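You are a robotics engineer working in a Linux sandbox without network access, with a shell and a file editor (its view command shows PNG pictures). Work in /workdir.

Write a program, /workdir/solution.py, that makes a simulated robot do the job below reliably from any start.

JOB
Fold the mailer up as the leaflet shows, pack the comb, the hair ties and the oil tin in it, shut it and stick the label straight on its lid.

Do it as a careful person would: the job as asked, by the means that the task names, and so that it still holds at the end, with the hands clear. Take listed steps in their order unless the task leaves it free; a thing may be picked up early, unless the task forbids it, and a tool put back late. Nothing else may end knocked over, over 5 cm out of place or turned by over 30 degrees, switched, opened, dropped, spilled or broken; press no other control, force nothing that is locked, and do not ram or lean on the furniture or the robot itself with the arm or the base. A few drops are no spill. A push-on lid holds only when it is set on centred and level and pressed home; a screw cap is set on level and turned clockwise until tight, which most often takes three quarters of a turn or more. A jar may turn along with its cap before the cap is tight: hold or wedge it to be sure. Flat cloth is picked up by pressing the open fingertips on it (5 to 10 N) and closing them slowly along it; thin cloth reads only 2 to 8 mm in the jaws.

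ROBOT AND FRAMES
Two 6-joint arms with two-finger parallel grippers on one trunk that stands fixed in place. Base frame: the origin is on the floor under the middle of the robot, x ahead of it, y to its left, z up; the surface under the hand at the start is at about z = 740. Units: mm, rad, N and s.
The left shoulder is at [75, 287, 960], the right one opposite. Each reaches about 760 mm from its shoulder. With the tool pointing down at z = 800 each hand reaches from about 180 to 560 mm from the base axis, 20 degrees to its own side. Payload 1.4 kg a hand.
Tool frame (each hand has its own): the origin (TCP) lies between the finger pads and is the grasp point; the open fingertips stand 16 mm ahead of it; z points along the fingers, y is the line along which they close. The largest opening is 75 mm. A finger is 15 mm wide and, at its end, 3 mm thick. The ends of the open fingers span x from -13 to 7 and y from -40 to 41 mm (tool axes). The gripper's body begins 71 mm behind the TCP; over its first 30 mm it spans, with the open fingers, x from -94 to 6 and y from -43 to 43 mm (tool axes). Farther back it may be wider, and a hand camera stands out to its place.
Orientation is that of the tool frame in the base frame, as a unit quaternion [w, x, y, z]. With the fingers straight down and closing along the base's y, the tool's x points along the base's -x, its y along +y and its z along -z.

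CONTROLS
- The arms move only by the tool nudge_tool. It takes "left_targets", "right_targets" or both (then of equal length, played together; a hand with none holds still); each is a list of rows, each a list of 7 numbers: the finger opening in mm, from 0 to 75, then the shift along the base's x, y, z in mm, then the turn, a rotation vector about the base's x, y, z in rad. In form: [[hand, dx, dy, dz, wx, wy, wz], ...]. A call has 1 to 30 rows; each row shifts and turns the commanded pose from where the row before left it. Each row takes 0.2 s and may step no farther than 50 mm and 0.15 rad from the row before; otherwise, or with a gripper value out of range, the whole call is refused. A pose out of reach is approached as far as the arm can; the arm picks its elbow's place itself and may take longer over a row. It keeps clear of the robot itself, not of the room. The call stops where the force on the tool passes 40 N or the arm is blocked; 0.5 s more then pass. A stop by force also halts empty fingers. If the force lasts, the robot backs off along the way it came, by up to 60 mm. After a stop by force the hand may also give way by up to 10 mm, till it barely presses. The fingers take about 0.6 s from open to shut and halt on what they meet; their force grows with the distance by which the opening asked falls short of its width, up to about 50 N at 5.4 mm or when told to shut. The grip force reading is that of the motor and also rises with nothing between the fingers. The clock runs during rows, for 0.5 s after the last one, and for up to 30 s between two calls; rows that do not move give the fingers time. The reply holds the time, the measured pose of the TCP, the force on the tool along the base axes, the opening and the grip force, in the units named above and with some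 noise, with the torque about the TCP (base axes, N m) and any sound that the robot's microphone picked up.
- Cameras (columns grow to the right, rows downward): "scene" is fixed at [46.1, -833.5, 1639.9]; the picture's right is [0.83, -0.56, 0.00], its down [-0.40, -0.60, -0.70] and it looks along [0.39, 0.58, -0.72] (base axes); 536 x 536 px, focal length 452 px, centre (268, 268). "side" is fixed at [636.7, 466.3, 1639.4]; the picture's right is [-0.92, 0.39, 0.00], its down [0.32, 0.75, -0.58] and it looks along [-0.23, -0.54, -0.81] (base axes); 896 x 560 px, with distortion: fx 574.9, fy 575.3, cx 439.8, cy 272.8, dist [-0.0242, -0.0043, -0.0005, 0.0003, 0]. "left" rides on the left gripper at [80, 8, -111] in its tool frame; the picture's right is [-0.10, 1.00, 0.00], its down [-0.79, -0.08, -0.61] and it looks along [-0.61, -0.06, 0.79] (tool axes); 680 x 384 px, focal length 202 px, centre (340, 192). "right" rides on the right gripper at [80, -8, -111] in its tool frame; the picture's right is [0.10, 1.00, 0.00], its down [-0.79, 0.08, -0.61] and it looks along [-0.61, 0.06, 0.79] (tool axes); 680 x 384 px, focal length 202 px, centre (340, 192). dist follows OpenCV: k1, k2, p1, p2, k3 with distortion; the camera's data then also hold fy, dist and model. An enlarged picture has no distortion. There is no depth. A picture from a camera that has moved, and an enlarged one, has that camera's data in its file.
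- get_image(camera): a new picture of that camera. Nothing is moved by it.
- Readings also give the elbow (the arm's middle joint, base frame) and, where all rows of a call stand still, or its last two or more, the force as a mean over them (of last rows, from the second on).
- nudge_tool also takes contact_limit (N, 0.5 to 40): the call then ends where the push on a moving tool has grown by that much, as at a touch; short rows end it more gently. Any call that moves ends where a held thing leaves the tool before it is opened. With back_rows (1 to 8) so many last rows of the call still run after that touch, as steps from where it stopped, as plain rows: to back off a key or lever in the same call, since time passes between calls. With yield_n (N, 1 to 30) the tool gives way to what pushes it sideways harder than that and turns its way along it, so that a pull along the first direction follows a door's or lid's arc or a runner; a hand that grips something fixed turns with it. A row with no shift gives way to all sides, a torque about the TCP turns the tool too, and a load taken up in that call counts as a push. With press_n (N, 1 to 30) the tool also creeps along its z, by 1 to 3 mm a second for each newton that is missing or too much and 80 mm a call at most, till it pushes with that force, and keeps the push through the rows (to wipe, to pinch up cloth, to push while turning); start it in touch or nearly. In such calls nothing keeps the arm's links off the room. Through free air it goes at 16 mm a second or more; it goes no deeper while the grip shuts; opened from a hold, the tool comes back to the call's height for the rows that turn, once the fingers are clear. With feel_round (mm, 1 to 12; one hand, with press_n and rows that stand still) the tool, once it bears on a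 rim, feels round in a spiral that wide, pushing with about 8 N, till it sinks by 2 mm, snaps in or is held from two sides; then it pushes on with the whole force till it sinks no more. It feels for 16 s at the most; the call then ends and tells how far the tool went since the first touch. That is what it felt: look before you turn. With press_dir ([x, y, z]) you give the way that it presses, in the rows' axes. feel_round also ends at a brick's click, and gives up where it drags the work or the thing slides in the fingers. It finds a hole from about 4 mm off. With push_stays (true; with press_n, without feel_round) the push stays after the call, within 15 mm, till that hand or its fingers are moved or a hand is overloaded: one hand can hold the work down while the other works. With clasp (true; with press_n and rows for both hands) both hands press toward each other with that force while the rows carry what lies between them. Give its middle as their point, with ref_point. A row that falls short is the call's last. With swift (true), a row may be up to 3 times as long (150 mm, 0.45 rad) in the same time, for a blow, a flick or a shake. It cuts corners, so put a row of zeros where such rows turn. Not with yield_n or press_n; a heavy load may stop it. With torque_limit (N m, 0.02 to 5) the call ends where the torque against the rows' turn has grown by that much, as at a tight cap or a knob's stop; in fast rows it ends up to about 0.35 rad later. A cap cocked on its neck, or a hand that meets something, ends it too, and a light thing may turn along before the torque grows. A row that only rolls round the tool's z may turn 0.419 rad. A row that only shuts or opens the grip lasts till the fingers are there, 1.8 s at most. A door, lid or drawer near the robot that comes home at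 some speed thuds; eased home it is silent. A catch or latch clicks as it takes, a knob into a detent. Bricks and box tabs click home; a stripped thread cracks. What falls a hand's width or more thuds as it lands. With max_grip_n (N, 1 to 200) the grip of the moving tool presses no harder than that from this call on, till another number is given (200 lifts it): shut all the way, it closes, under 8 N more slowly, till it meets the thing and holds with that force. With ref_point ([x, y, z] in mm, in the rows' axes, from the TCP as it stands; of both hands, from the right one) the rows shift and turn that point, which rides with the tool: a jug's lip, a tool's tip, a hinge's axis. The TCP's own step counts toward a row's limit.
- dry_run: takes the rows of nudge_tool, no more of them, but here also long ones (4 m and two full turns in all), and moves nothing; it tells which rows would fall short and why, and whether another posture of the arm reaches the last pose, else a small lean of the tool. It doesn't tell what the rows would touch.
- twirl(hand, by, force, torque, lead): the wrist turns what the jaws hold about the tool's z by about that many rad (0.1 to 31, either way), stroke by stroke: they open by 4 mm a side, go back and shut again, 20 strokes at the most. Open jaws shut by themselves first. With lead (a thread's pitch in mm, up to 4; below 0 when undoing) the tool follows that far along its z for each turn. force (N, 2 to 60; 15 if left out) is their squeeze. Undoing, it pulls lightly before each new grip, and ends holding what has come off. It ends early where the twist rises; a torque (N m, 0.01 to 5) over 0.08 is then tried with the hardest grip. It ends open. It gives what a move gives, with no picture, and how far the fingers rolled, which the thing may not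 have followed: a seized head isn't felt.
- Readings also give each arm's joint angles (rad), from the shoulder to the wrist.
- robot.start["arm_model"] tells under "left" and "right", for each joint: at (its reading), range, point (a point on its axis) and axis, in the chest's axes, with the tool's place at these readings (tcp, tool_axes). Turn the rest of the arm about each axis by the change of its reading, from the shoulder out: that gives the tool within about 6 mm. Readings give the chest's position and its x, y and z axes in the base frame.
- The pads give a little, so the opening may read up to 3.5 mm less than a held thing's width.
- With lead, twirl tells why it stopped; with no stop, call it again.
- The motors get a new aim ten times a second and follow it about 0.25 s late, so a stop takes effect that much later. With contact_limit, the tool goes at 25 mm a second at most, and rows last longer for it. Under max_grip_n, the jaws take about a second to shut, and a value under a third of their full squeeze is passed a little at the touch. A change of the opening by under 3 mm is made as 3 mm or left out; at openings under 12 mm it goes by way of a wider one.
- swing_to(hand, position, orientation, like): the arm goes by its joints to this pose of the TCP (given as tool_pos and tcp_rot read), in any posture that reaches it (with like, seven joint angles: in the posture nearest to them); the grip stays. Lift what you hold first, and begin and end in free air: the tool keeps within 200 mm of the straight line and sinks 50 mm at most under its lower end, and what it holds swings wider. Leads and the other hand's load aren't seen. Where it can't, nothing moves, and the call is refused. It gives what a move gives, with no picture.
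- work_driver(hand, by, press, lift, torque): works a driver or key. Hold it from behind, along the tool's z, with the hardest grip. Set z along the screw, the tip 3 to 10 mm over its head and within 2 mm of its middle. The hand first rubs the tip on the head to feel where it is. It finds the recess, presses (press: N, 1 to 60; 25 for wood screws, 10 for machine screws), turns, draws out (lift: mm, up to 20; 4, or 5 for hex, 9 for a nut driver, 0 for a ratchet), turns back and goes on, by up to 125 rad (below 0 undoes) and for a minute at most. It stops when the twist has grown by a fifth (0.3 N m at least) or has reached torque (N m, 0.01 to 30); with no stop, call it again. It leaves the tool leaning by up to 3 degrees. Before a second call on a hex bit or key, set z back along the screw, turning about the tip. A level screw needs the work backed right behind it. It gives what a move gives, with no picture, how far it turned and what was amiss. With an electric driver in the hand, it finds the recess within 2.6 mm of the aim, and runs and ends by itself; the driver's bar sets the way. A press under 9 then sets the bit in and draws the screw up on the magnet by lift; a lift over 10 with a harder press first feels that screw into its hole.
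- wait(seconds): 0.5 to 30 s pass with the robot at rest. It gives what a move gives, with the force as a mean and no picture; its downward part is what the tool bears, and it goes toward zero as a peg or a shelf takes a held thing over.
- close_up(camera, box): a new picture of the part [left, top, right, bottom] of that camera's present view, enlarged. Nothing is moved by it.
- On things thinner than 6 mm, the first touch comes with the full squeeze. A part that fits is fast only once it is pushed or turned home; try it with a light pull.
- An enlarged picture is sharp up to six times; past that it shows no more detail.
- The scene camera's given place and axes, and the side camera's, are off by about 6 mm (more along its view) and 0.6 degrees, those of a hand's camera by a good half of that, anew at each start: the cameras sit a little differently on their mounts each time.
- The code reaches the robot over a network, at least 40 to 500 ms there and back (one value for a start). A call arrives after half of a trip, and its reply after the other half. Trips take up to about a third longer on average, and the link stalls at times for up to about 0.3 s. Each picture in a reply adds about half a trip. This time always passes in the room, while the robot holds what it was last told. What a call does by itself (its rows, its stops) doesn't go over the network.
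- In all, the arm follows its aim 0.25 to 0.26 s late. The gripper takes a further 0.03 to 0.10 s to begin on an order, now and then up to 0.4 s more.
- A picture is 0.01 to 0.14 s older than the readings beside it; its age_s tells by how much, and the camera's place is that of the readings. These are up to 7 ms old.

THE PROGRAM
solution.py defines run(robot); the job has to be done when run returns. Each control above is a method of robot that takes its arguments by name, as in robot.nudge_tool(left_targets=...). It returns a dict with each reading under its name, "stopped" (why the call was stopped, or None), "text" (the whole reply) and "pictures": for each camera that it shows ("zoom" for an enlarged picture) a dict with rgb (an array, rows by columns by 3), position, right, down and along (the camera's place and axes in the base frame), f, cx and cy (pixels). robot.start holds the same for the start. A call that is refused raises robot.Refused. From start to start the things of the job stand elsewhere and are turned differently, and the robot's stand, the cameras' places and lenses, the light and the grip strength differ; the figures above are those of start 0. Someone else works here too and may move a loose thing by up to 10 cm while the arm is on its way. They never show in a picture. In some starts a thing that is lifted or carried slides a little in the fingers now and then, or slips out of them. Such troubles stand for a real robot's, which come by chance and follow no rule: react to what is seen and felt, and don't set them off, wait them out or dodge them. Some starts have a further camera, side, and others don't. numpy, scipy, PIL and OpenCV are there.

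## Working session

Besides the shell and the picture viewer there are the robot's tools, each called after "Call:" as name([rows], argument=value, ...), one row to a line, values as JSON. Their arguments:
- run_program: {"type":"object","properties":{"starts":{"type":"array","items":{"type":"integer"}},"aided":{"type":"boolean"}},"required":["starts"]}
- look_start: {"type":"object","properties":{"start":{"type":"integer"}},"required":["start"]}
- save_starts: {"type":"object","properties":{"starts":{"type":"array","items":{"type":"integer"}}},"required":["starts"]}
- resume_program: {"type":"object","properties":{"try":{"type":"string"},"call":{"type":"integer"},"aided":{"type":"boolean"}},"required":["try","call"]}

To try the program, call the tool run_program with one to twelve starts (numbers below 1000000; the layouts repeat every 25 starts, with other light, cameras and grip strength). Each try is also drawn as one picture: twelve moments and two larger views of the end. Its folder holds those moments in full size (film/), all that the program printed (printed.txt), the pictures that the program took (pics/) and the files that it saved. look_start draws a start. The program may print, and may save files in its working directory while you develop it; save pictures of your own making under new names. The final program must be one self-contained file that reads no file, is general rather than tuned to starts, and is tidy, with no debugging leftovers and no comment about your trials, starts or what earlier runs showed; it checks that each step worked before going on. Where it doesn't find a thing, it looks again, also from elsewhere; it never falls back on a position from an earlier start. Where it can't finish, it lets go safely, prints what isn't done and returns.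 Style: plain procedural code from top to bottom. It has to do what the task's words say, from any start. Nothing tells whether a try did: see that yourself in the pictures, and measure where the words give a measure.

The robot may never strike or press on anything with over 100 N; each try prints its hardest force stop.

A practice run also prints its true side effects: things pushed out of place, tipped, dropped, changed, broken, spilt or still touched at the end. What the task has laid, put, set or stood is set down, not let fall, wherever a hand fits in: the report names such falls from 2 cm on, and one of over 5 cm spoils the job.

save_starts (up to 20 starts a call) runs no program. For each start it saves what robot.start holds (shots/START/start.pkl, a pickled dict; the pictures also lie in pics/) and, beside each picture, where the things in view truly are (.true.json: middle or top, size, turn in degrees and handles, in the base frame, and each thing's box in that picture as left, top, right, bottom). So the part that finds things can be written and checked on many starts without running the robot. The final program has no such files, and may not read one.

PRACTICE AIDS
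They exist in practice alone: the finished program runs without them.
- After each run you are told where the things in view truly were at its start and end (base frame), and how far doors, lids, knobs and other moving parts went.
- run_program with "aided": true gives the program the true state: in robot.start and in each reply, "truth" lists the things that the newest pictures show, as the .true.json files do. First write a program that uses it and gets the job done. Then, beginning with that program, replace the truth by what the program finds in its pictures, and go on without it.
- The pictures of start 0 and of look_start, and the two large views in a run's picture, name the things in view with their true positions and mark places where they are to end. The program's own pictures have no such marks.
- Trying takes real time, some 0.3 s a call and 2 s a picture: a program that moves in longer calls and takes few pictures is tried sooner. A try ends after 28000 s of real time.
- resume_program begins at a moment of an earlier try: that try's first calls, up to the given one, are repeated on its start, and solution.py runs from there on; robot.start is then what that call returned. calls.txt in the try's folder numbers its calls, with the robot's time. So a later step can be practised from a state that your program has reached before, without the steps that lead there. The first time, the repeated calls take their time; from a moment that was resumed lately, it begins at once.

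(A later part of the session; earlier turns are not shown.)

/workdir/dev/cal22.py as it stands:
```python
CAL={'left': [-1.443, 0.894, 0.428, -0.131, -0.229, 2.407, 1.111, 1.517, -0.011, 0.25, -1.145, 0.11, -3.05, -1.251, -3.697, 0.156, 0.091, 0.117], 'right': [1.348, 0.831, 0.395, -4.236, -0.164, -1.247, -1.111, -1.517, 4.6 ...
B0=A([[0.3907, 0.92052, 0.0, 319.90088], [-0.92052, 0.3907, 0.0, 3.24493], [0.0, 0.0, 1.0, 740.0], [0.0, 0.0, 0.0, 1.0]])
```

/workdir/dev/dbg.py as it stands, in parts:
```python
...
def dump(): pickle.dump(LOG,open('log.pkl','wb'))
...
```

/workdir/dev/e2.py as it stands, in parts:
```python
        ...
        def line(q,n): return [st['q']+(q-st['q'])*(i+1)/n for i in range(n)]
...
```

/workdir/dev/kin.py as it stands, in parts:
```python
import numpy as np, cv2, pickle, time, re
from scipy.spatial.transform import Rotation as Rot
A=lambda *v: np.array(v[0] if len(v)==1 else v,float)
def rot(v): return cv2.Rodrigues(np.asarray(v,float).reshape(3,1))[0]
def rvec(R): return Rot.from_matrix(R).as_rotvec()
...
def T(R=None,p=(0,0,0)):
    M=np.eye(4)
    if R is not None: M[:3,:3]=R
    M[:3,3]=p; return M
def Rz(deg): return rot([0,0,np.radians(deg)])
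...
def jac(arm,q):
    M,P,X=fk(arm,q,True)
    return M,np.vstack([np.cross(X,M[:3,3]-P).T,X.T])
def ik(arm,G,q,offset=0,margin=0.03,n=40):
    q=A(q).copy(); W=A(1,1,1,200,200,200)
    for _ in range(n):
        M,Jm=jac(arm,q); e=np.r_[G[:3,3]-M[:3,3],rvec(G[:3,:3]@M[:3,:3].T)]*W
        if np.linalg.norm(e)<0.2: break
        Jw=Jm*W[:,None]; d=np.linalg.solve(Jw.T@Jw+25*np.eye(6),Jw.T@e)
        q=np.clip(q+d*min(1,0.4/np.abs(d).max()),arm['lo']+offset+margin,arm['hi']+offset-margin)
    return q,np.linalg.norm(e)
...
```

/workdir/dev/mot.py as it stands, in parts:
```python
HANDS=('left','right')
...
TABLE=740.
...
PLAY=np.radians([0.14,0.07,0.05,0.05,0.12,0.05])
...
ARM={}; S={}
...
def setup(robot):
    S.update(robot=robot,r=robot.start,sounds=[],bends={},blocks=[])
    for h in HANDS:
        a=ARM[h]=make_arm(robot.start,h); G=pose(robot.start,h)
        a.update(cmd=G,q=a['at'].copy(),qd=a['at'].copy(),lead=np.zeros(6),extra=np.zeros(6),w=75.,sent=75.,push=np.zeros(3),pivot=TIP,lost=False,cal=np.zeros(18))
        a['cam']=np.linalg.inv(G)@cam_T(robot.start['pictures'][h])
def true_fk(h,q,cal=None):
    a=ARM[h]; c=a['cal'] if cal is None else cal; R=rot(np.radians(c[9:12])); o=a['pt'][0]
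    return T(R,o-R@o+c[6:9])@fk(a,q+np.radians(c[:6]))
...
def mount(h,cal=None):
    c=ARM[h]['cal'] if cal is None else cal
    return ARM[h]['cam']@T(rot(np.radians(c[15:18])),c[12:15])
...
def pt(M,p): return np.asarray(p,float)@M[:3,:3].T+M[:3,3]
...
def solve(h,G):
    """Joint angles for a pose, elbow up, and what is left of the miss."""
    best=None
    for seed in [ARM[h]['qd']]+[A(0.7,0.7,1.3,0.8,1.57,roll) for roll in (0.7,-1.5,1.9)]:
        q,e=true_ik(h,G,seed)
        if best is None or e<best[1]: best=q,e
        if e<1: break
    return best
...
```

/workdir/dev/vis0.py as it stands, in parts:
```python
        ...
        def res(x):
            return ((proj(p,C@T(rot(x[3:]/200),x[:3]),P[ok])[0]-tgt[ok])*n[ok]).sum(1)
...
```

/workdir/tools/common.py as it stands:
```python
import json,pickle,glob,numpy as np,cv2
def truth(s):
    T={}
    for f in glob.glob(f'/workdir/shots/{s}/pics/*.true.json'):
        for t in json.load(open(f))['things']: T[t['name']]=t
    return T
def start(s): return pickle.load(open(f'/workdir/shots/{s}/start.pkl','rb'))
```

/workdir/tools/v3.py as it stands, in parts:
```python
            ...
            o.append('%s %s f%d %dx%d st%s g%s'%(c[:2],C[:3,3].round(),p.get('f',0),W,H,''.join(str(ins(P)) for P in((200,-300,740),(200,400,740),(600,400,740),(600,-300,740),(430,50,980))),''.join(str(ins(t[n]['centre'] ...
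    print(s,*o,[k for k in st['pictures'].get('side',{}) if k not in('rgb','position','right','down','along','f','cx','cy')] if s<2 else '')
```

View /workdir/view/a.png

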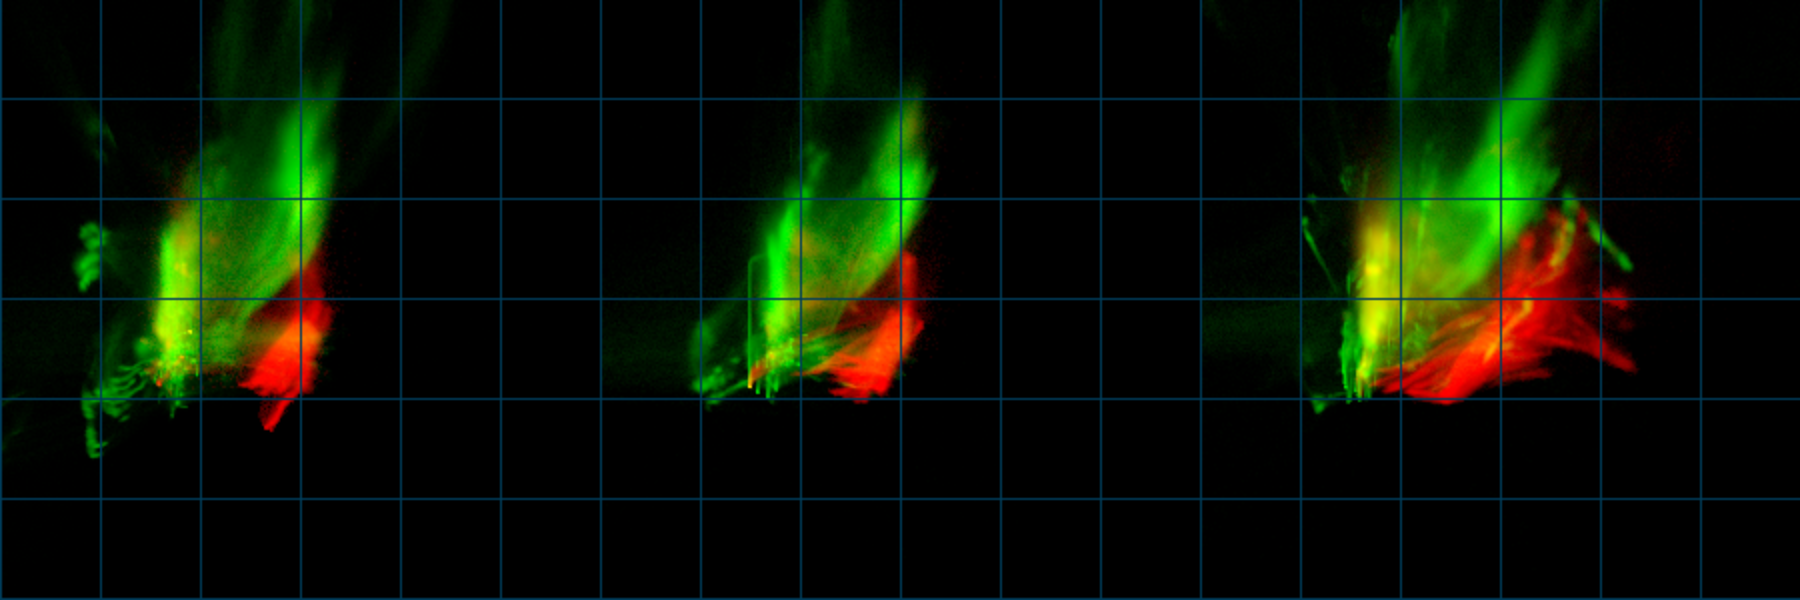

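```bash
cd /workdir && cat > dev/box.py <<'E'
def quad(x0,x1,y0,y1): return A([(x0,y0),(x1,y0),(x1,y1),(x0,y1)])
def symmetric(half): return A(half+[(-x,y) for x,y in half[::-1]])
def net():
    """The blank's panels: the parent, a point on the crease, the way out from it, and the outline."""
    panels={'base':(None,(0,0),(1,0),quad(-98.3,98.3,-59,59)),
     'front':('base',(0,-59),(0,-1),symmetric([(95,-59),(95,-124),(11,-124),(7,-116.5),(2,-114)])),
     'back':('base',(0,59),(0,1),quad(-95,95,59,124)),
     'lid':('back',(0,124),(0,1),quad(-87.2,87.2,124,238.6)),
     'flap':('lid',(0,238.6),(0,1),symmetric([(83.2,238.6),(83.2,275),(81.5,284),(76,292),(63,297)]))}
    ear=A([(95,62),(146,62),(150.5,67),(150.5,106),(127,120),(95,122)])
    for s in (1,-1):
        panels['front ear',s]=('front',(95*s,0),(s,0),ear*(s,-1))
        panels['back ear',s]=('back',(95*s,0),(s,0),ear*(s,1))
        panels['outer',s]=('base',(98.3*s,0),(s,0),quad(98.3*s,163.3*s,-60.5,60.5))
        panels['top',s]=(('outer',s),(163.3*s,0),(s,0),quad(163.3*s,170.2*s,-58,58))
        panels['inner',s]=(('top',s),(170.2*s,0),(s,0),A([(170.2,-58),(232,-53),(232,-42),(236,-41),(236,-21),(232,-20),(232,20),(236,21),(236,41),(232,42),(232,53),(170.2,58)])*(s,1))
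        panels['wing',s]=('lid',(87.2*s,0),(s,0),A([(87.2,126),(105,130),(119,139),(134,157),(144,174),(144,212),(87.2,231)])*(s,1))
    return panels
PANELS=net()
NAMES=list(PANELS)
SLOTS=[quad(90.7,95.2,19,43)*(s,t) for s in (1,-1) for t in (1,-1)]
def fold(name,angle):
    """A panel's frame in its parent's, at this bend."""
    _,at,out,_=PANELS[name]; R=rot(A(out[1],-out[0],0)*np.radians(angle)); o=A(*at,1.5)
    return T(R,o-R@o)
def panel_frame(name,bends):
    parent=PANELS[name][0]
    return np.eye(4) if parent is None else panel_frame(parent,bends)@fold(name,bends.get(name,0))
def panel_frames(B,bends):
    frames={}
    for name,panel in PANELS.items(): frames[name]=frames[panel[0]]@fold(name,bends.get(name,0)) if panel[0] else B
    return A(list(frames.values()))
def hangs_on(name,other): return name is not None and (name==other or hangs_on(PANELS[name][0],other))
def chart():
    """The panel's number at each half millimetre of the flat blank."""
    ids=np.full((1200,1200),-1,'i2')
    for k,outline in [*enumerate(p[3] for p in PANELS.values()),*((-1,slot) for slot in SLOTS)]:
        cv2.fillPoly(ids,[np.round((outline+(300,200))*32).astype('i4')],k,shift=4)
    return ids
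CHART=chart()
def panel_at(xy):
    i=np.clip((xy+(300,200))*2+0.5,0,1199).astype(int)
    return CHART[i[...,1],i[...,0]]
def rims():
    """Points along the panels' edges: place, outward direction, panel, and whether the edge is cut."""
    found=[]
    for k,outline in [*enumerate(p[3] for p in PANELS.values()),*((0,slot) for slot in SLOTS)]:
        for a,b in zip(outline,np.roll(outline,-1,0)):
            length=np.linalg.norm(b-a); n=A(b[1]-a[1],a[0]-b[0])/length
            if length<10: continue
            for p in np.linspace(a,b,2*int(length/5.5)+1)[1::2]:
                out=n if panel_at(p-n*1.5)==k else -n
                found.append((*p,*out,k,panel_at(p+out)<0))
    found=A(found)
    return found[:,:2],found[:,2:4],found[:,4].astype(int),found[:,5]>0
RIM,RIM_OUT,RIM_PANEL,RIM_CUT=rims()
E
cat > dev/vis.py <<'E'
def cam_T(p): return T(A([p['right'],p['down'],p['along']]).T,p['position'])
def project(shot,P):
    """Pixels and depths of points."""
    C=shot['C']; d=(P-C[:3,3])@C[:3,:3]
    return shot['centre']+shot['f']*d[...,:2]/np.maximum(d[...,2:],1e-3),d[...,2]
def rays(shot,uv):
    d=(uv-shot['centre'])/shot['f']
    return np.concatenate([d,np.ones_like(d[...,:1])],-1)@shot['C'][:3,:3].T
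def on_level(shot,uv,z):
    """Where the rays of these pixels meet the level z."""
    d=rays(shot,uv); o=shot['C'][:3,3]
    return o+d*(z-o[2])/np.minimum(d[...,2:],-1e-3)
def sample(image,uv):
    uv=(uv-0.5).astype('f4')
    return cv2.remap(image,uv[...,0],uv[...,1],cv2.INTER_LINEAR)
def disc(radius): return cv2.getStructuringElement(cv2.MORPH_ELLIPSE,(2*int(radius)+1,)*2)
def develop(p,C,slack):
    """Sorts a picture's pixels by hue into card (1), table (-1) and other things; slack is how far the camera may be off."""
    rgb=cv2.GaussianBlur(p['rgb'].astype('f4'),(0,0),0.7); red,green,blue=cv2.split(rgb); warm,yellow=red-green,green-blue
    wood=(warm>0.14*red+2)&(yellow>0.65*warm)&(yellow<1.6*warm)
    ratio=float(np.median(yellow[wood]/warm[wood])) if wood.sum()>3000 else 1.
    pink=0.66*ratio*warm-yellow; noise=0.025*red+1.5
    card=np.clip(np.minimum(pink,warm-0.07*red)/noise,-1,1)
    wood=(pink<0)&(warm>0.08*red)&(yellow<2.2*ratio*warm)
    scale=p['f']/max(C[2,3]-TABLE,120)
    hidden=cv2.morphologyEx(((card<0)&~wood).astype('u1'),cv2.MORPH_OPEN,disc(2+2.3*scale))
    clear=1-cv2.dilate(hidden,disc(3)).astype('f4')
    return dict(rgb=rgb,f=p['f'],centre=A(p['cx'],p['cy']),C=C,slack=slack,pink=pink,card=card,clear=clear,kind=(card>0)-(wood&(hidden==0)).astype('f4'))
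def first_hit(frames,eye,P):
    """How far along the rays from the eye to these points, as a share, the nearest card lies."""
    o=np.einsum('ki,kij->kj',eye-frames[:,:3,3],frames[:,:3,:3])[:,None]; d=(P-eye)@frames[:,:3,:3]
    t=(1.5-o[...,2])/(d[...,2]+1e-9)
    hit=(panel_at(o[...,:2]+t[...,None]*d[...,:2])==np.arange(len(frames))[:,None])&(t>0)
    return np.where(hit,t,np.inf).min(0)
def contour(shot,frames):
    """Where the picture should show the card's colour end: points, their panels, pixels and outward directions."""
    eye=shot['C'][:3,3]; M=frames[RIM_PANEL]
    P=np.einsum('nij,nj->ni',M[:,:3,:2],RIM)+M[:,:3,3]+1.5*M[:,:3,2]; out=np.einsum('nij,nj->ni',M[:,:3,:2],RIM_OUT)
    far=np.linalg.norm(P-eye,axis=1); view=(P-eye)/far[:,None]; facing=(view*M[:,:3,2]).sum(1)
    face=-np.sign(facing)[:,None]*M[:,:3,2]; across=np.cross(np.cross(face,out),view)
    across*=(np.sign((across*out).sum(1))/np.linalg.norm(across,axis=1))[:,None]
    P=P+1.5*np.where(RIM_CUT[:,None],face,across); pixel=far/shot['f']
    band=RIM_CUT&(-3*(face*across).sum(1)>1.5*pixel)&(first_hit(frames,eye,P-3*face+out)>1-1/far)
    free=np.isinf(first_hit(frames,eye,P+across*(2*pixel+1)[:,None]))
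    uv,depth=project(shot,P); normal=project(shot,P+across)[0]-uv; along=project(shot,P+np.cross(face,out))[0]-uv
    along/=np.linalg.norm(along,axis=1,keepdims=True)+1e-9; normal-=along*(normal*along).sum(1,keepdims=True)
    normal/=np.linalg.norm(normal,axis=1,keepdims=True)+1e-9
    use=(band|free)&(np.abs(facing)>0.12)&(first_hit(frames,eye,P)>1-3/far)&(depth>30)&(uv>4).all(1)&(uv<A(shot['card'].shape[::-1])-4).all(1)
    return P[use],RIM_PANEL[use],uv[use],normal[use]
def edge_match(shot,uv,normal,width):
    """How well the card's colour ends within so many pixels of these places, from -1 to 1."""
    inner,outer=uv-normal*width,uv+normal*width; kind=shot['kind']
    return np.minimum(sample(kind,inner),-sample(kind,outer)*0.7+0.3*sample(shot['clear'],outer))
def find_edges(shot,uv,normal,reach):
    """How far out along the normals the card's colour ends, and whether it does so within reach."""
    s=np.arange(-reach-4,reach+4.1,0.5); line=uv[:,None]+normal[:,None]*s[:,None]; side=normal[:,None,::-1]*(1,-1)
    card,pink=(sum(sample(shot[k],line+side*j) for j in (-1.5,0,1.5))/3 for k in ('card','pink'))
    drop=np.minimum((card[:,:-16]+card[:,4:-12])/2,-np.minimum(card[:,10:-6],card[:,12:-4]))
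    drop=np.where((drop>0.1)&(card[:,7:-9]>0)&(card[:,8:-8]<=0)&(sample(shot['clear'],line[:,8:-8])>0.5),drop+1,0)
    k=(drop/(1+(s[8:-8]/reach)**2)).argmax(1); i=np.arange(len(k))[:,None]; j=k[:,None]+np.arange(3,13)
    fall=np.maximum(pink[i,j]-pink[i,j+1],0)**2
    return (fall*(s[j]+0.25)).sum(1)/(fall.sum(1)+1e-9),(drop.max(1)>0)&(fall.sum(1)>1)
def nudged(B,x,y,yaw): return T(Rz(yaw)@B[:3,:3],B[:3,3]+(x,y,0))
def search_place(shots,B,bends,reach,turn):
    """The best place for the mailer on a grid so many mm and degrees round B."""
    step=max(4,reach/9); frames=panel_frames(B,bends); seen=[contour(shot,frames) for shot in shots]; best=-np.inf,B
    xy=np.mgrid[-reach:reach+1:step,-reach:reach+1:step].reshape(2,-1).T; shift=np.c_[xy,0*xy[:,0]]
    for yaw in np.linspace(-turn,turn,2*int(turn*2/step)+3):
        score=-4*(np.linalg.norm(xy,axis=1)/reach)**2-4*(yaw/turn)**2
        for shot,(P,_,_,normal) in zip(shots,seen):
            if len(P)<4: continue
            uv,depth=project(shot,((P[::2]-B[:3,3])@Rz(yaw).T+B[:3,3])+shift[:,None])
            score=score+edge_match(shot,uv,normal[::2],(0.8*step*shot['f']/np.maximum(depth,30))[...,None]).sum(1)
        if score.max()>best[0]: best=score.max(),nudged(B,*xy[score.argmax()],yaw)
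    return best[1]
def agreement(shots,B,bends,name):
    """Edge points of this panel and those beyond it that the pictures bear out, less those that they gainsay."""
    frames=panel_frames(B,bends); moved=A([hangs_on(n,name) for n in NAMES])>0; score=0
    for shot in shots:
        _,panel,uv,normal=contour(shot,frames); use=moved[panel]
        if not use.any(): continue
        off,found=find_edges(shot,uv[use],normal[use],4)
        score+=(found/(1+(off/3)**2)).sum()-0.35*(~found*sample(shot['clear'],uv[use][None])[0]).sum()
    return score
def search_bend(shots,B,bends,name,spread):
    angles=np.arange(max(bends.get(name,0)-2.5*spread,-5),bends.get(name,0)+2.5*spread,2.5 if name=='back' else 5)
    return max(angles,key=lambda a:agreement(shots,B,{**bends,name:a},name)-((a-bends.get(name,0))/spread)**2)
def refine(shots,B,bends,spread,prior,reaches=(8,5,3,3)):
    """Fits the mailer's place, its bends and the cameras to the edges. Prior holds what was expected of place and bends."""
    names=list(spread); count=3+len(names); moved=A([[hangs_on(n,m) for m in names] for n in NAMES]).reshape(len(NAMES),-1)
    sigma=np.r_[spread_of(prior),list(spread.values()),np.ravel([np.repeat(shot['slack'],3) for shot in shots])]
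    x=np.zeros(len(sigma)); x[3:count]=[bends.get(n,0)-prior['bends'].get(n,0) for n in names]; shots=[dict(shot) for shot in shots]; bends=dict(bends)
    x[:3]=*(B[:2,3]-prior['B'][:2,3]),heading(prior['B'][:3,:3].T@B[:3,0]); degree=np.pi/180
    for reach in reaches:
        frames=panel_frames(B,bends); rows=[np.zeros((0,len(x)))]; offs=[[]]; panels=[[]]; shown=0
        creases=[(pt(frames[NAMES.index(n)],(*PANELS[n][1],1.5)),frames[NAMES.index(n)][:3,:2]@(A(PANELS[n][2])[::-1]*(1,-1))) for n in names]
        for i,shot in enumerate(shots):
            P,panel,uv,normal=contour(shot,frames)
            if not len(P): continue
            off,found=find_edges(shot,uv,normal,reach); shown+=(found|(sample(shot['clear'],uv[None])[0]>0.5)).sum()
            P,panel,uv,normal,off=P[found],panel[found],uv[found],normal[found],off[found]; C=shot['C']
            g=np.c_[normal*shot['f'],-(normal*(uv-shot['centre'])).sum(1)]@C[:3,:3].T/project(shot,P)[1][:,None]
            D=np.zeros((len(P),len(x))); D[:,:2]=g[:,:2]; D[:,2]=np.cross(P-B[:3,3],g)[:,2]*degree
            for k,(o,axis) in enumerate(creases): D[:,3+k]=np.cross(P-o,g)@axis*degree*moved[panel,k]
            D[:,count+6*i:count+6*i+6]=-np.c_[g,np.cross(P-C[:3,3],g)*degree]
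            rows.append(D); offs.append(off); panels.append(panel)
        D,off=np.vstack(rows),np.concatenate(offs); dx=np.zeros(len(x))
        for width in (reach,reach/2,reach/4,reach/4):
            weight=0.5/(1+((off-D@dx)/width)**2)**2; H=(D.T*weight)@D+np.diag(sigma**-2)
            dx=np.linalg.solve(H,D.T@(weight*off)-x/sigma**2)
        x+=dx; B=nudged(B,*dx[:3]); bends.update({n:bends.get(n,0)+d for n,d in zip(names,dx[3:])})
        for shot,d in zip(shots,dx[count:].reshape(-1,6)): shot['C']=T(rot(d[3:]*degree)@shot['C'][:3,:3],shot['C'][:3,3]+d[:3])
    good=np.abs(off-D@dx)<1.3; cover=np.linalg.inv(H); doubt=np.sqrt(np.diag(cover))
    return dict(B=B,bends=bends,shots=shots,cover=cover,doubt=dict(zip(names,doubt[3:])),blur=np.hypot(np.hypot(*doubt[:2]),1.7*doubt[2]),count=good.sum(),share=good.sum()/max(shown,1),panels=np.concatenate(panels)[good])
def spread_of(prior): return prior['reach'],prior['reach'],prior['reach']/2
def heading(v): return np.degrees(np.arctan2(v[1],v[0]))
def top_view(shots,key,z,step=4):
    """What the pictures show on the level z, summed on a grid over the table; and the grid's points."""
    grid=np.dstack(np.meshgrid(np.arange(-100,1100,step),np.arange(-700,800,step),z)); total=0
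    for shot in shots:
        uv,depth=project(shot,grid); total=total+sample(shot[key],uv)*(depth>30)
    return total.astype('f4'),grid
def search_blank(shots):
    """Where the flat blank lies, anywhere on the table."""
    view,grid=top_view(shots,'kind',TABLE+3); view=np.clip(view,-1,1); best=-np.inf,None
    patch=np.dstack(np.mgrid[-280:281:4,-280:281:4][::-1])
    for yaw in range(0,360,4):
        inside=(panel_at(patch@Rz(yaw)[:2,:2]+(0,70))>=0).astype('u1')
        _,score,_,(col,row)=cv2.minMaxLoc(cv2.matchTemplate(view,2*inside.astype('f4')-cv2.dilate(inside,disc(6)),cv2.TM_CCORR))
        if score>best[0]: best=score,T(Rz(yaw),(*grid[row+70,col+70,:2],TABLE))@T(None,(0,-70,0))
    return best[1]
E
cat > tools/off.py <<'E'
import sys; sys.path.insert(0,'/workdir/tools')
from common import *
for f in ('kin','box','mot','vis','cal22'): exec(open(f'/workdir/dev/{f}.py').read())
np.set_printoptions(suppress=True,linewidth=200,precision=1)
class R_: start=start(22)
setup(R_)
for h in HANDS: ARM[h]['cal']=A(CAL[h])
def say(*a): print(*a)
def draw(shot,B,bends,k=1):
    im=cv2.resize(shot['rgb'][...,::-1].astype('u1'),None,fx=k,fy=k,interpolation=cv2.INTER_CUBIC); im[cv2.resize(shot['clear'],None,fx=k,fy=k)<.5]//=2
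    P,panel,uv,n=contour(shot,panel_frames(B,bends))
    if len(P):
        off,ok=find_edges(shot,uv,n,3)
        for u,o,f in zip(uv,off,ok): cv2.circle(im,tuple(((u*k-.5)*16).astype(int)),20,(0,0,255) if not f else (0,255,0) if abs(o)<1.3 else (255,100,0),-1,cv2.LINE_AA,4)
    return im
def mont(ims,cols,w,name='a'):
    ims=[cv2.resize(i,(w,int(w*i.shape[0]/i.shape[1])),interpolation=cv2.INTER_AREA) for i in ims]; rows=[]
    for i in range(0,len(ims),cols):
        r=ims[i:i+cols]; h=max(x.shape[0] for x in r); r=np.hstack([np.pad(x,((0,h-x.shape[0]),(0,0),(0,0))) for x in r]); rows.append(np.pad(r,((0,0),(0,cols*w-r.shape[1]),(0,0))))
    cv2.imwrite(f'/workdir/view/{name}.png',np.vstack(rows))
def diffB(B,B0): t=np.linalg.inv(B0)@B; return A(t[0,3],t[1,3],heading(t[:3,0]))
E
cat > tools/v5.py <<'E'
from off import *
ims=[]
for s in range(25):
    st=start(s); t=truth(s)['mailer']; Bt=T(Rz(t['yaw']),(*t['centre'][:2],740)); t0=time.process_time()
    shots=[develop(p,cam_T(p),(6,.6)) for c,p in st['pictures'].items() if c=='scene']
    B=search_blank(shots); t1=time.process_time()
    r=refine(shots,B,{},{},dict(B=B,bends={},reach=30))
    print(s,diffB(B,Bt),diffB(r['B'],Bt),r['count'],round(r['share'],2),round(t1-t0,2),round(time.process_time()-t1,2))
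    if s%4==1: ims.append(draw(r['shots'][0],r['B'],{},2))
mont(ims,3,600)
E
cd tools && python3 v5.py
```

```text
0 [10.5 16.8  1. ] [ 7.9  7.3 -0.4] 191 0.93 0.21 0.02
1 [-1.9  9.9 -0. ] [11.4  5.5 -0.9] 274 0.96 0.15 0.02
2 [-0.6 13.   2. ] [ 4.7 -0.1  0.5] 240 0.91 0.21 0.02
3 [ 2.4 10.5  1. ] [13.3  0.1  0.1] 202 0.92 0.2 0.02
4 [ 14.7 -11.6  -0. ] [ 2.9 -4.9 -0.1] 270 0.94 0.18 0.02
5 [-1.5 12.6 -1. ] [ 5.9  0.9 -0.3] 262 0.96 0.18 0.02
6 [ 7.   3.4 -1. ] [16.7 -1.3 -0.5] 198 0.93 0.18 0.02
7 [-17.2  -5.8  -0. ] [  4.1 -10.4   0.1] 245 0.89 0.19 0.02
8 [  9.4 -11.    1. ] [-1.9 -3.1  0.2] 208 0.85 0.17 0.02
9 [  0.1 -12.3   2. ] [-6.8 -4.5  0.2] 228 0.86 0.19 0.02
10 [-9.   2.5 -1. ] [-1.  -3.7 -0.5] 245 0.96 0.2 0.02
11 [-5.8  0.7 -2. ] [6.2 2.8 0. ] 253 0.95 0.19 0.02
12 [13.7  7.1  2. ] [4.7 2.8 0.8] 196 0.93 0.17 0.02
13 [30.6  7.3 -2. ] [ 9.6  2.6 -0.5] 200 0.87 0.16 0.02
14 [ 6.2 -0.  -0. ] [ 0.6  0.4 -0.3] 253 0.98 0.19 0.02
15 [2.6 5.  0. ] [ 8.3  0.9 -0.5] 277 0.97 0.18 0.02
16 [-15.5   2.3  -1. ] [-4.4 -4.7  0.5] 266 0.91 0.18 0.02
17 [-24.7 -13.9   2. ] [  1.4 -20.9   0.8] 214 0.88 0.2 0.02
18 [18.  -1.7  0. ] [ 5.1  2.  -0.3] 195 0.92 0.18 0.02
19 [ 0.6 11.  -2. ] [ 7.1  5.7 -0.2] 255 0.96 0.17 0.02
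20 [-2.3  9.7 -1. ] [-5.4  5.3  0.4] 228 0.92 0.19 0.02
21 [  0.6 -11.9  -0. ] [10.   0.3  0.6] 255 0.86 0.19 0.02
22 [-0.9  2.6  0. ] [ 6.1  3.3 -0.5] 243 0.9 0.2 0.02
23 [ 2.5  5.1 -1. ] [-1.   1.5 -0.2] 161 0.94 0.21 0.02
24 [-7.8 -8.6 -1. ] [-4.1 13.2  0.1] 191 0.89 0.21 0.02
```

View /workdir/view/a.png

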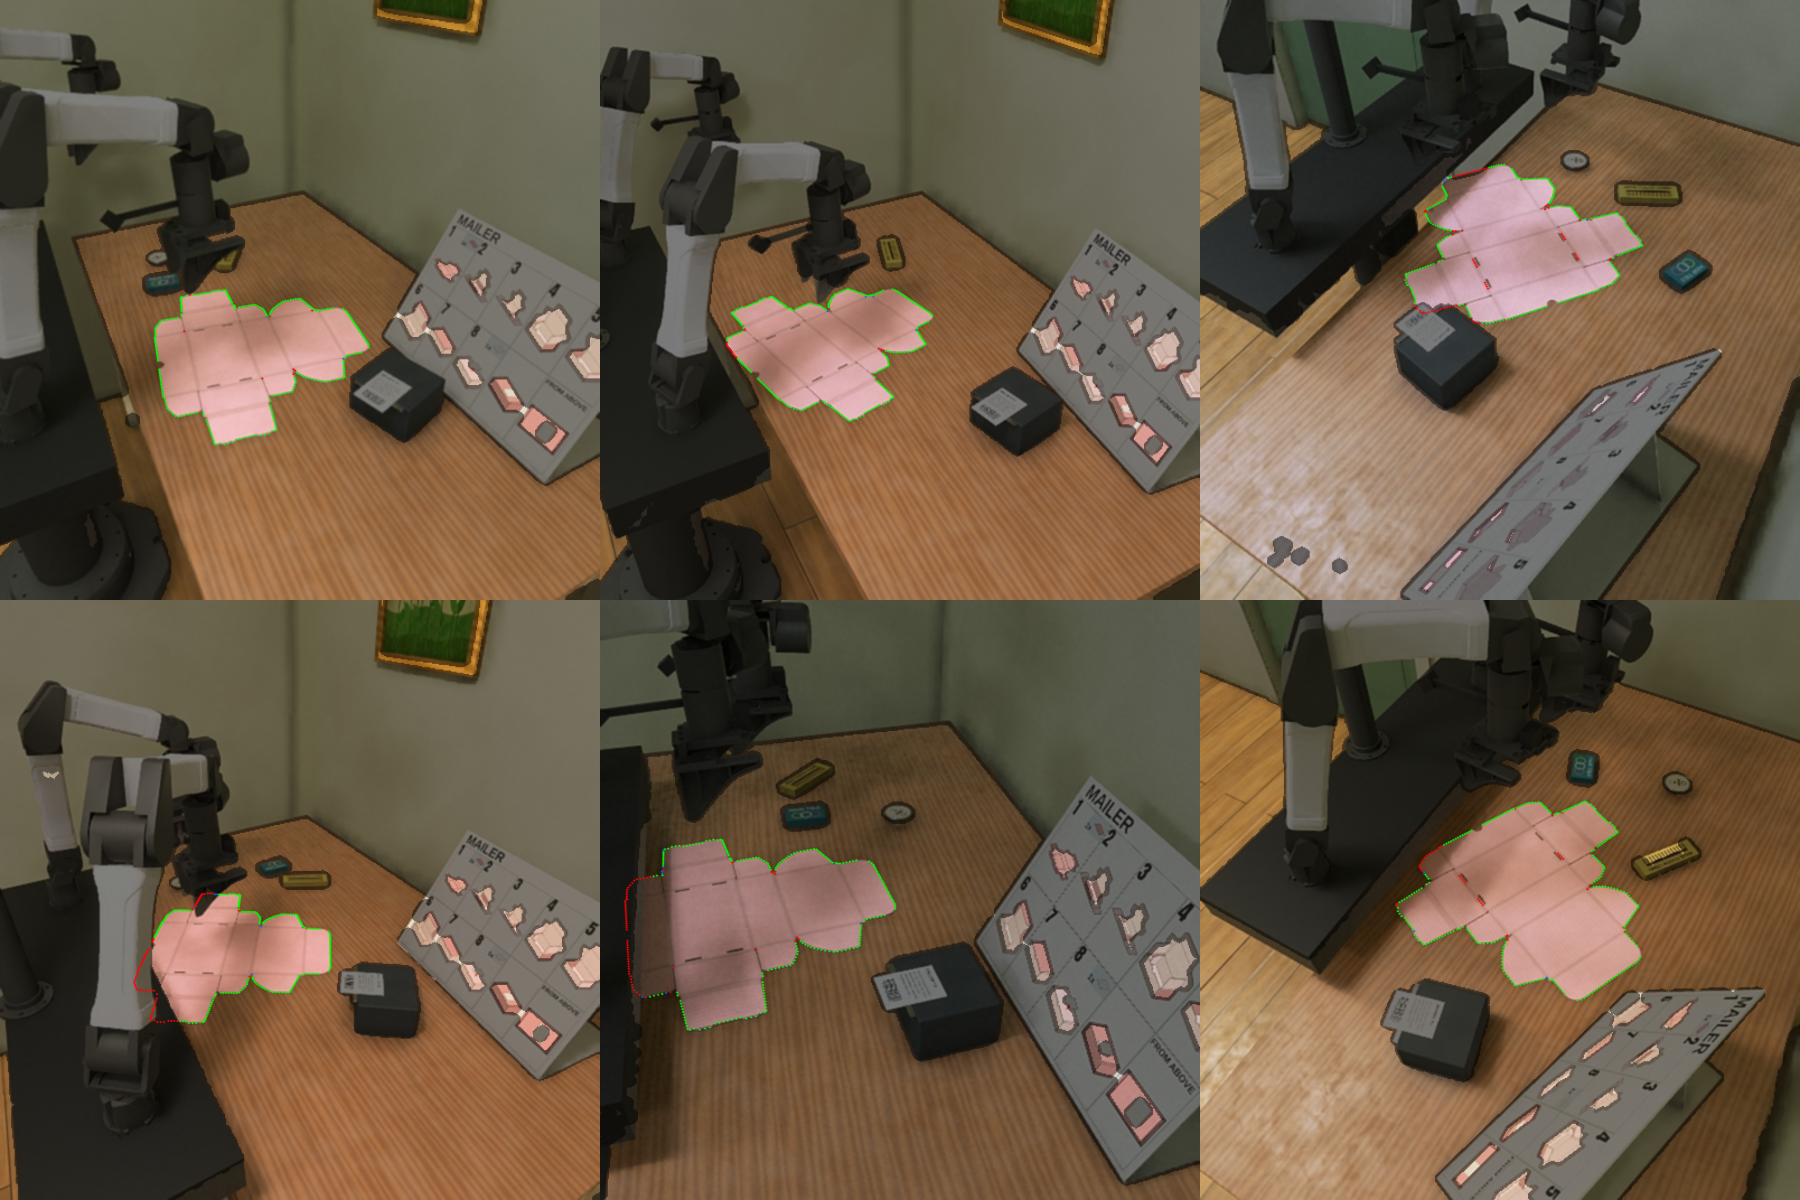

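```bash
cd /workdir && ls dev tools | tr '\n' ' '
```

```text
dev: blob.py box.py cal22.py dbg.py e1.py e10.py e11.py e12.py e13.py e14.py e15.py e2.py e3.py e4.py e5.py e6.py e7.py e8.py e9.py kin.py mot.py mot_old.py s1.py s2.py vis.py vis0.py  tools: blob.py col.py common.py geo.py kp.py lay.py mk.sh mock.py mont.py off.py out.sh plan.py reach.py t1.py t10.py t11.py t12.py t13.py t14.py t15.py t16.py t17.py t18.py t19.py t2.py t20.py t21.py t22.py t3.py t4.py t5.py t6.py t7.py t8.py t9.py top.py top2.py v1.py v2.py v3.py v4.py v5.py 
```

```bash
cd /workdir
cat > dev/cal.py <<'E'
def seen_q(h,p):
    """The joint angles at which a hand's picture was taken."""
    a=ARM[h]
    return ik(a,cam_T(p)@np.linalg.inv(a['cam']),a['q'],0,-0.1)[0]-PLAY*a['lead']
def sight_blank(shot,B):
    """The camera's pose over the flat blank and that pose's covariance, or None."""
    found=search_place([shot],B,{},45,8); shot=dict(shot,C=B@np.linalg.inv(found)@shot['C'])
    fit=refine([shot],B,{},{},dict(B=B,bends={},reach=1e-3),(14,9,5,3,3))
    say('sight',fit['count'],round(fit['share'],2)) #dbg
    if fit['count']>50 and fit['share']>0.6: return fit['shots'][0]['C'],fit['cover'][3:,3:]
def calibrate(views,B):
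    """Fits the arms' errors to their cameras' views of the blank. Gives the blank's place."""
    prior=np.r_[[2.5]*6,5,5,5,.7,.7,.7,3,3,3,.35,.35,.35]; play=np.diag([.5,.5,.5,.15,.15,.15])**2
    weights=[np.linalg.cholesky(np.linalg.inv(cover+play)).T for _,_,_,cover in views]
    def misses(x):
        shift=nudged(B,*x[:3])@np.linalg.inv(B); cal=dict(left=x[3:21],right=x[21:]); out=[x[:3]/20,x[3:]/np.r_[prior,prior]]
        for (h,q,C,_),W in zip(views,weights):
            a,b=true_fk(h,q,cal[h])@mount(h,cal[h]),shift@C
            out.append(W@np.r_[a[:3,3]-b[:3,3],np.degrees(rvec(a[:3,:3]@b[:3,:3].T))])
        return np.concatenate(out)
    fit=least_squares(misses,np.r_[0,0,0,ARM['left']['cal'],ARM['right']['cal']],loss='soft_l1',f_scale=2,x_scale=np.r_[5,5,1,prior,prior],ftol=1e-4); x=fit.x
    ARM['left']['cal'],ARM['right']['cal']=x[3:21],x[21:]
    say('cal',x[:3],x[3:21],x[21:],np.sqrt((fit.fun[39:].reshape(-1,6)**2).mean(1))) #dbg
    S['calcov']=np.linalg.inv(fit.jac.T@fit.jac) #dbg
    return nudged(B,*x[:3])
E
sed -i 's/^from scipy.spatial.transform import Rotation as Rot/from scipy.optimize import least_squares\n&/' dev/kin.py
sed -i "s/'vis','cal22'/'vis','cal','cal22'/" tools/off.py
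cat > tools/v6.py <<'E'
from off import *
import off
RES=[]; ims=[]
for s in (0,3,9,13):
    L=pickle.load(open(f'/workdir/runs/071_start{s}/log.pkl','rb')); Bt=L[-1]['B']; ARM.update(L[-1]['ARM']); B=Bt
    views=[]; t0=time.process_time(); out=[]; off.say=lambda *a: out.append(a[1:]) if a[0]=='sight' else print(*a)
    for e in L[:-1]:
        h=e['cam']; p=e['p']
        if h in HANDS:
            ARM[h]['q']=A(e['r'][h+'_joint angles'])[J]; ARM[h]['lead']=e['lead'][h]; q=seen_q(h,p)
            shot=develop(p,true_fk(h,q)@mount(h),(15,4))
        else: shot=develop(p,cam_T(p),(6,.6))
        r=sight_blank(shot,B)
        if r and h in HANDS: views.append((h,q,*r))
        if r:
            shot['C']=r[0]; P,panel,uv,n=contour(shot,panel_frames(B,{})); o,ok=find_edges(shot,uv,n,4)
            l=pt(np.linalg.inv(B),P); t=pt(np.linalg.inv(B),on_level(shot,uv+n*o[:,None],743))-l
            k=np.linalg.norm(l[:,None,:2]-RIM,axis=-1).argmin(1); RES+=[(kk,tt[:2]@RIM_OUT[kk],h in HANDS) for kk,tt,g in zip(k,t,ok) if g]
        if s==3 and h in HANDS: ims.append(draw(shot,B,{}))
    print(s,[(int(a),float(b)) for a,b in out],time.process_time()-t0); t0=time.process_time(); calibrate(views,B); print(time.process_time()-t0)
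mont(ims[:12],3,600)
RES=A(RES); pickle.dump(RES,open('/tmp/res.pkl','wb'))
E
cd tools && python3 v6.py
```

```text
0 [(146, 0.78), (217, 0.66), (156, 0.75), (190, 0.78), (168, 0.8), (132, 0.78), (116, 0.63), (165, 0.77), (139, 0.88), (127, 0.85), (99, 0.79), (163, 0.69), (153, 0.75), (115, 0.44), (132, 0.6), (207, 0.69), (182, 0.67), (118, 0.76), (147, 0.63), (114, 0.81)] 1.689608159
cal [1.8 4.9 1.4] [-1.3  0.3  1.4  0.9  0.1 -0.9  1.1 -3.9  2.3  0.6 -1.1  0.1  2.   3.8  0.3  0.1 -0.1 -0.2] [ 1.5  0.4  0.8 -2.9  1.2 -1.8 -1.3  3.5  1.7 -0.2 -0.7  0.1 -0.2  3.  -0.8 -0.   0.2  0.1] [0.5 0.3 0.4 0.3 1.  0.8 0.6 1.1 0.7 0.7 0.5 0.4 0.6 0.8 0.5 1.2]
1.6876021190000001
3 [(199, 0.83), (137, 0.74), (154, 0.84), (209, 0.86), (179, 0.75), (149, 0.73), (123, 0.69), (161, 0.74), (138, 0.75), (145, 0.84), (126, 0.74), (174, 0.78), (144, 0.74), (165, 0.68), (129, 0.66), (252, 0.86), (207, 0.74), (124, 0.78), (153, 0.74), (130, 0.86)] 2.0706163259999997
cal [-2.3 -0.2  0.7] [ 0.1  0.6  0.9  0.4  1.  -0.1  0.4 -2.7 -0.4  0.5 -1.1 -0.  -2.4 -0.2  2.  -0.1 -0.3 -0.1] [ 0.8  1.   0.7 -0.9  2.4 -0.4 -0.2  2.7  1.2 -0.  -1.   0.1  0.2  1.5 -5.8  0.1 -0.2 -0.1] [0.9 0.5 0.6 0.5 0.7 0.6 1.2 0.6 1.  0.9 0.7 1.4 0.6 0.8 1.  1.2 0.6 1.1]
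1.4202305160000002
9 [(232, 0.77), (107, 0.75), (186, 0.82), (176, 0.89), (150, 0.74), (142, 0.7), (120, 0.61), (175, 0.71), (146, 0.82), (130, 0.73), (131, 0.77), (121, 0.72), (175, 0.74), (163, 0.72), (97, 0.55), (213, 0.76), (80, 0.31), (135, 0.71), (154, 0.81), (103, 0.79)] 1.6595268350000003
cal [-3.   5.5  0.5] [-0.7 -0.1  1.1  0.5  0.3 -0.8  1.  -3.   0.1  0.6 -0.7  0.1  0.4  2.3 -3.6  0.3 -0.1 -0. ] [ 1.6  0.3  0.5 -1.3  2.4  0.1 -0.8  2.7 -1.6 -0.  -0.7  0.1 -1.9  1.7  4.5  0.2 -0.   0. ] [0.5 0.7 0.5 1.1 0.5 0.5 0.5 1.  0.6 0.5 0.6 0.5 0.7 1.1 0.7 0.7]
1.2732577490000008
13 [(156, 0.76), (104, 0.76), (33, 0.27), (152, 0.79), (175, 0.77), (166, 0.63), (132, 0.52), (218, 0.81), (178, 0.8), (134, 0.8), (168, 0.74), (123, 0.84), (2, 0.01), (23, 0.18), (26, 0.35), (43, 0.65), (0, 0.0), (33, 0.25), (2, 0.03), (14, 0.22)] 1.5800037509999996
cal [ 6.1  3.2 -0.1] [-0. -0. -0.  0. -0. -0. -0. -0.  0.  0.  0.  0. -0.  0.  0. -0. -0. -0.] [ 0.6  0.9  0.7 -3.2  0.3  2.6 -0.4 -0.2  0.6 -0.4 -1.6  0.   1.4  3.7  6.7  0.1  0.2  0.1] [0.7 0.3 1.2 1.1 0.5 1.1 0.3 1.1]
0.7747792740000001
```

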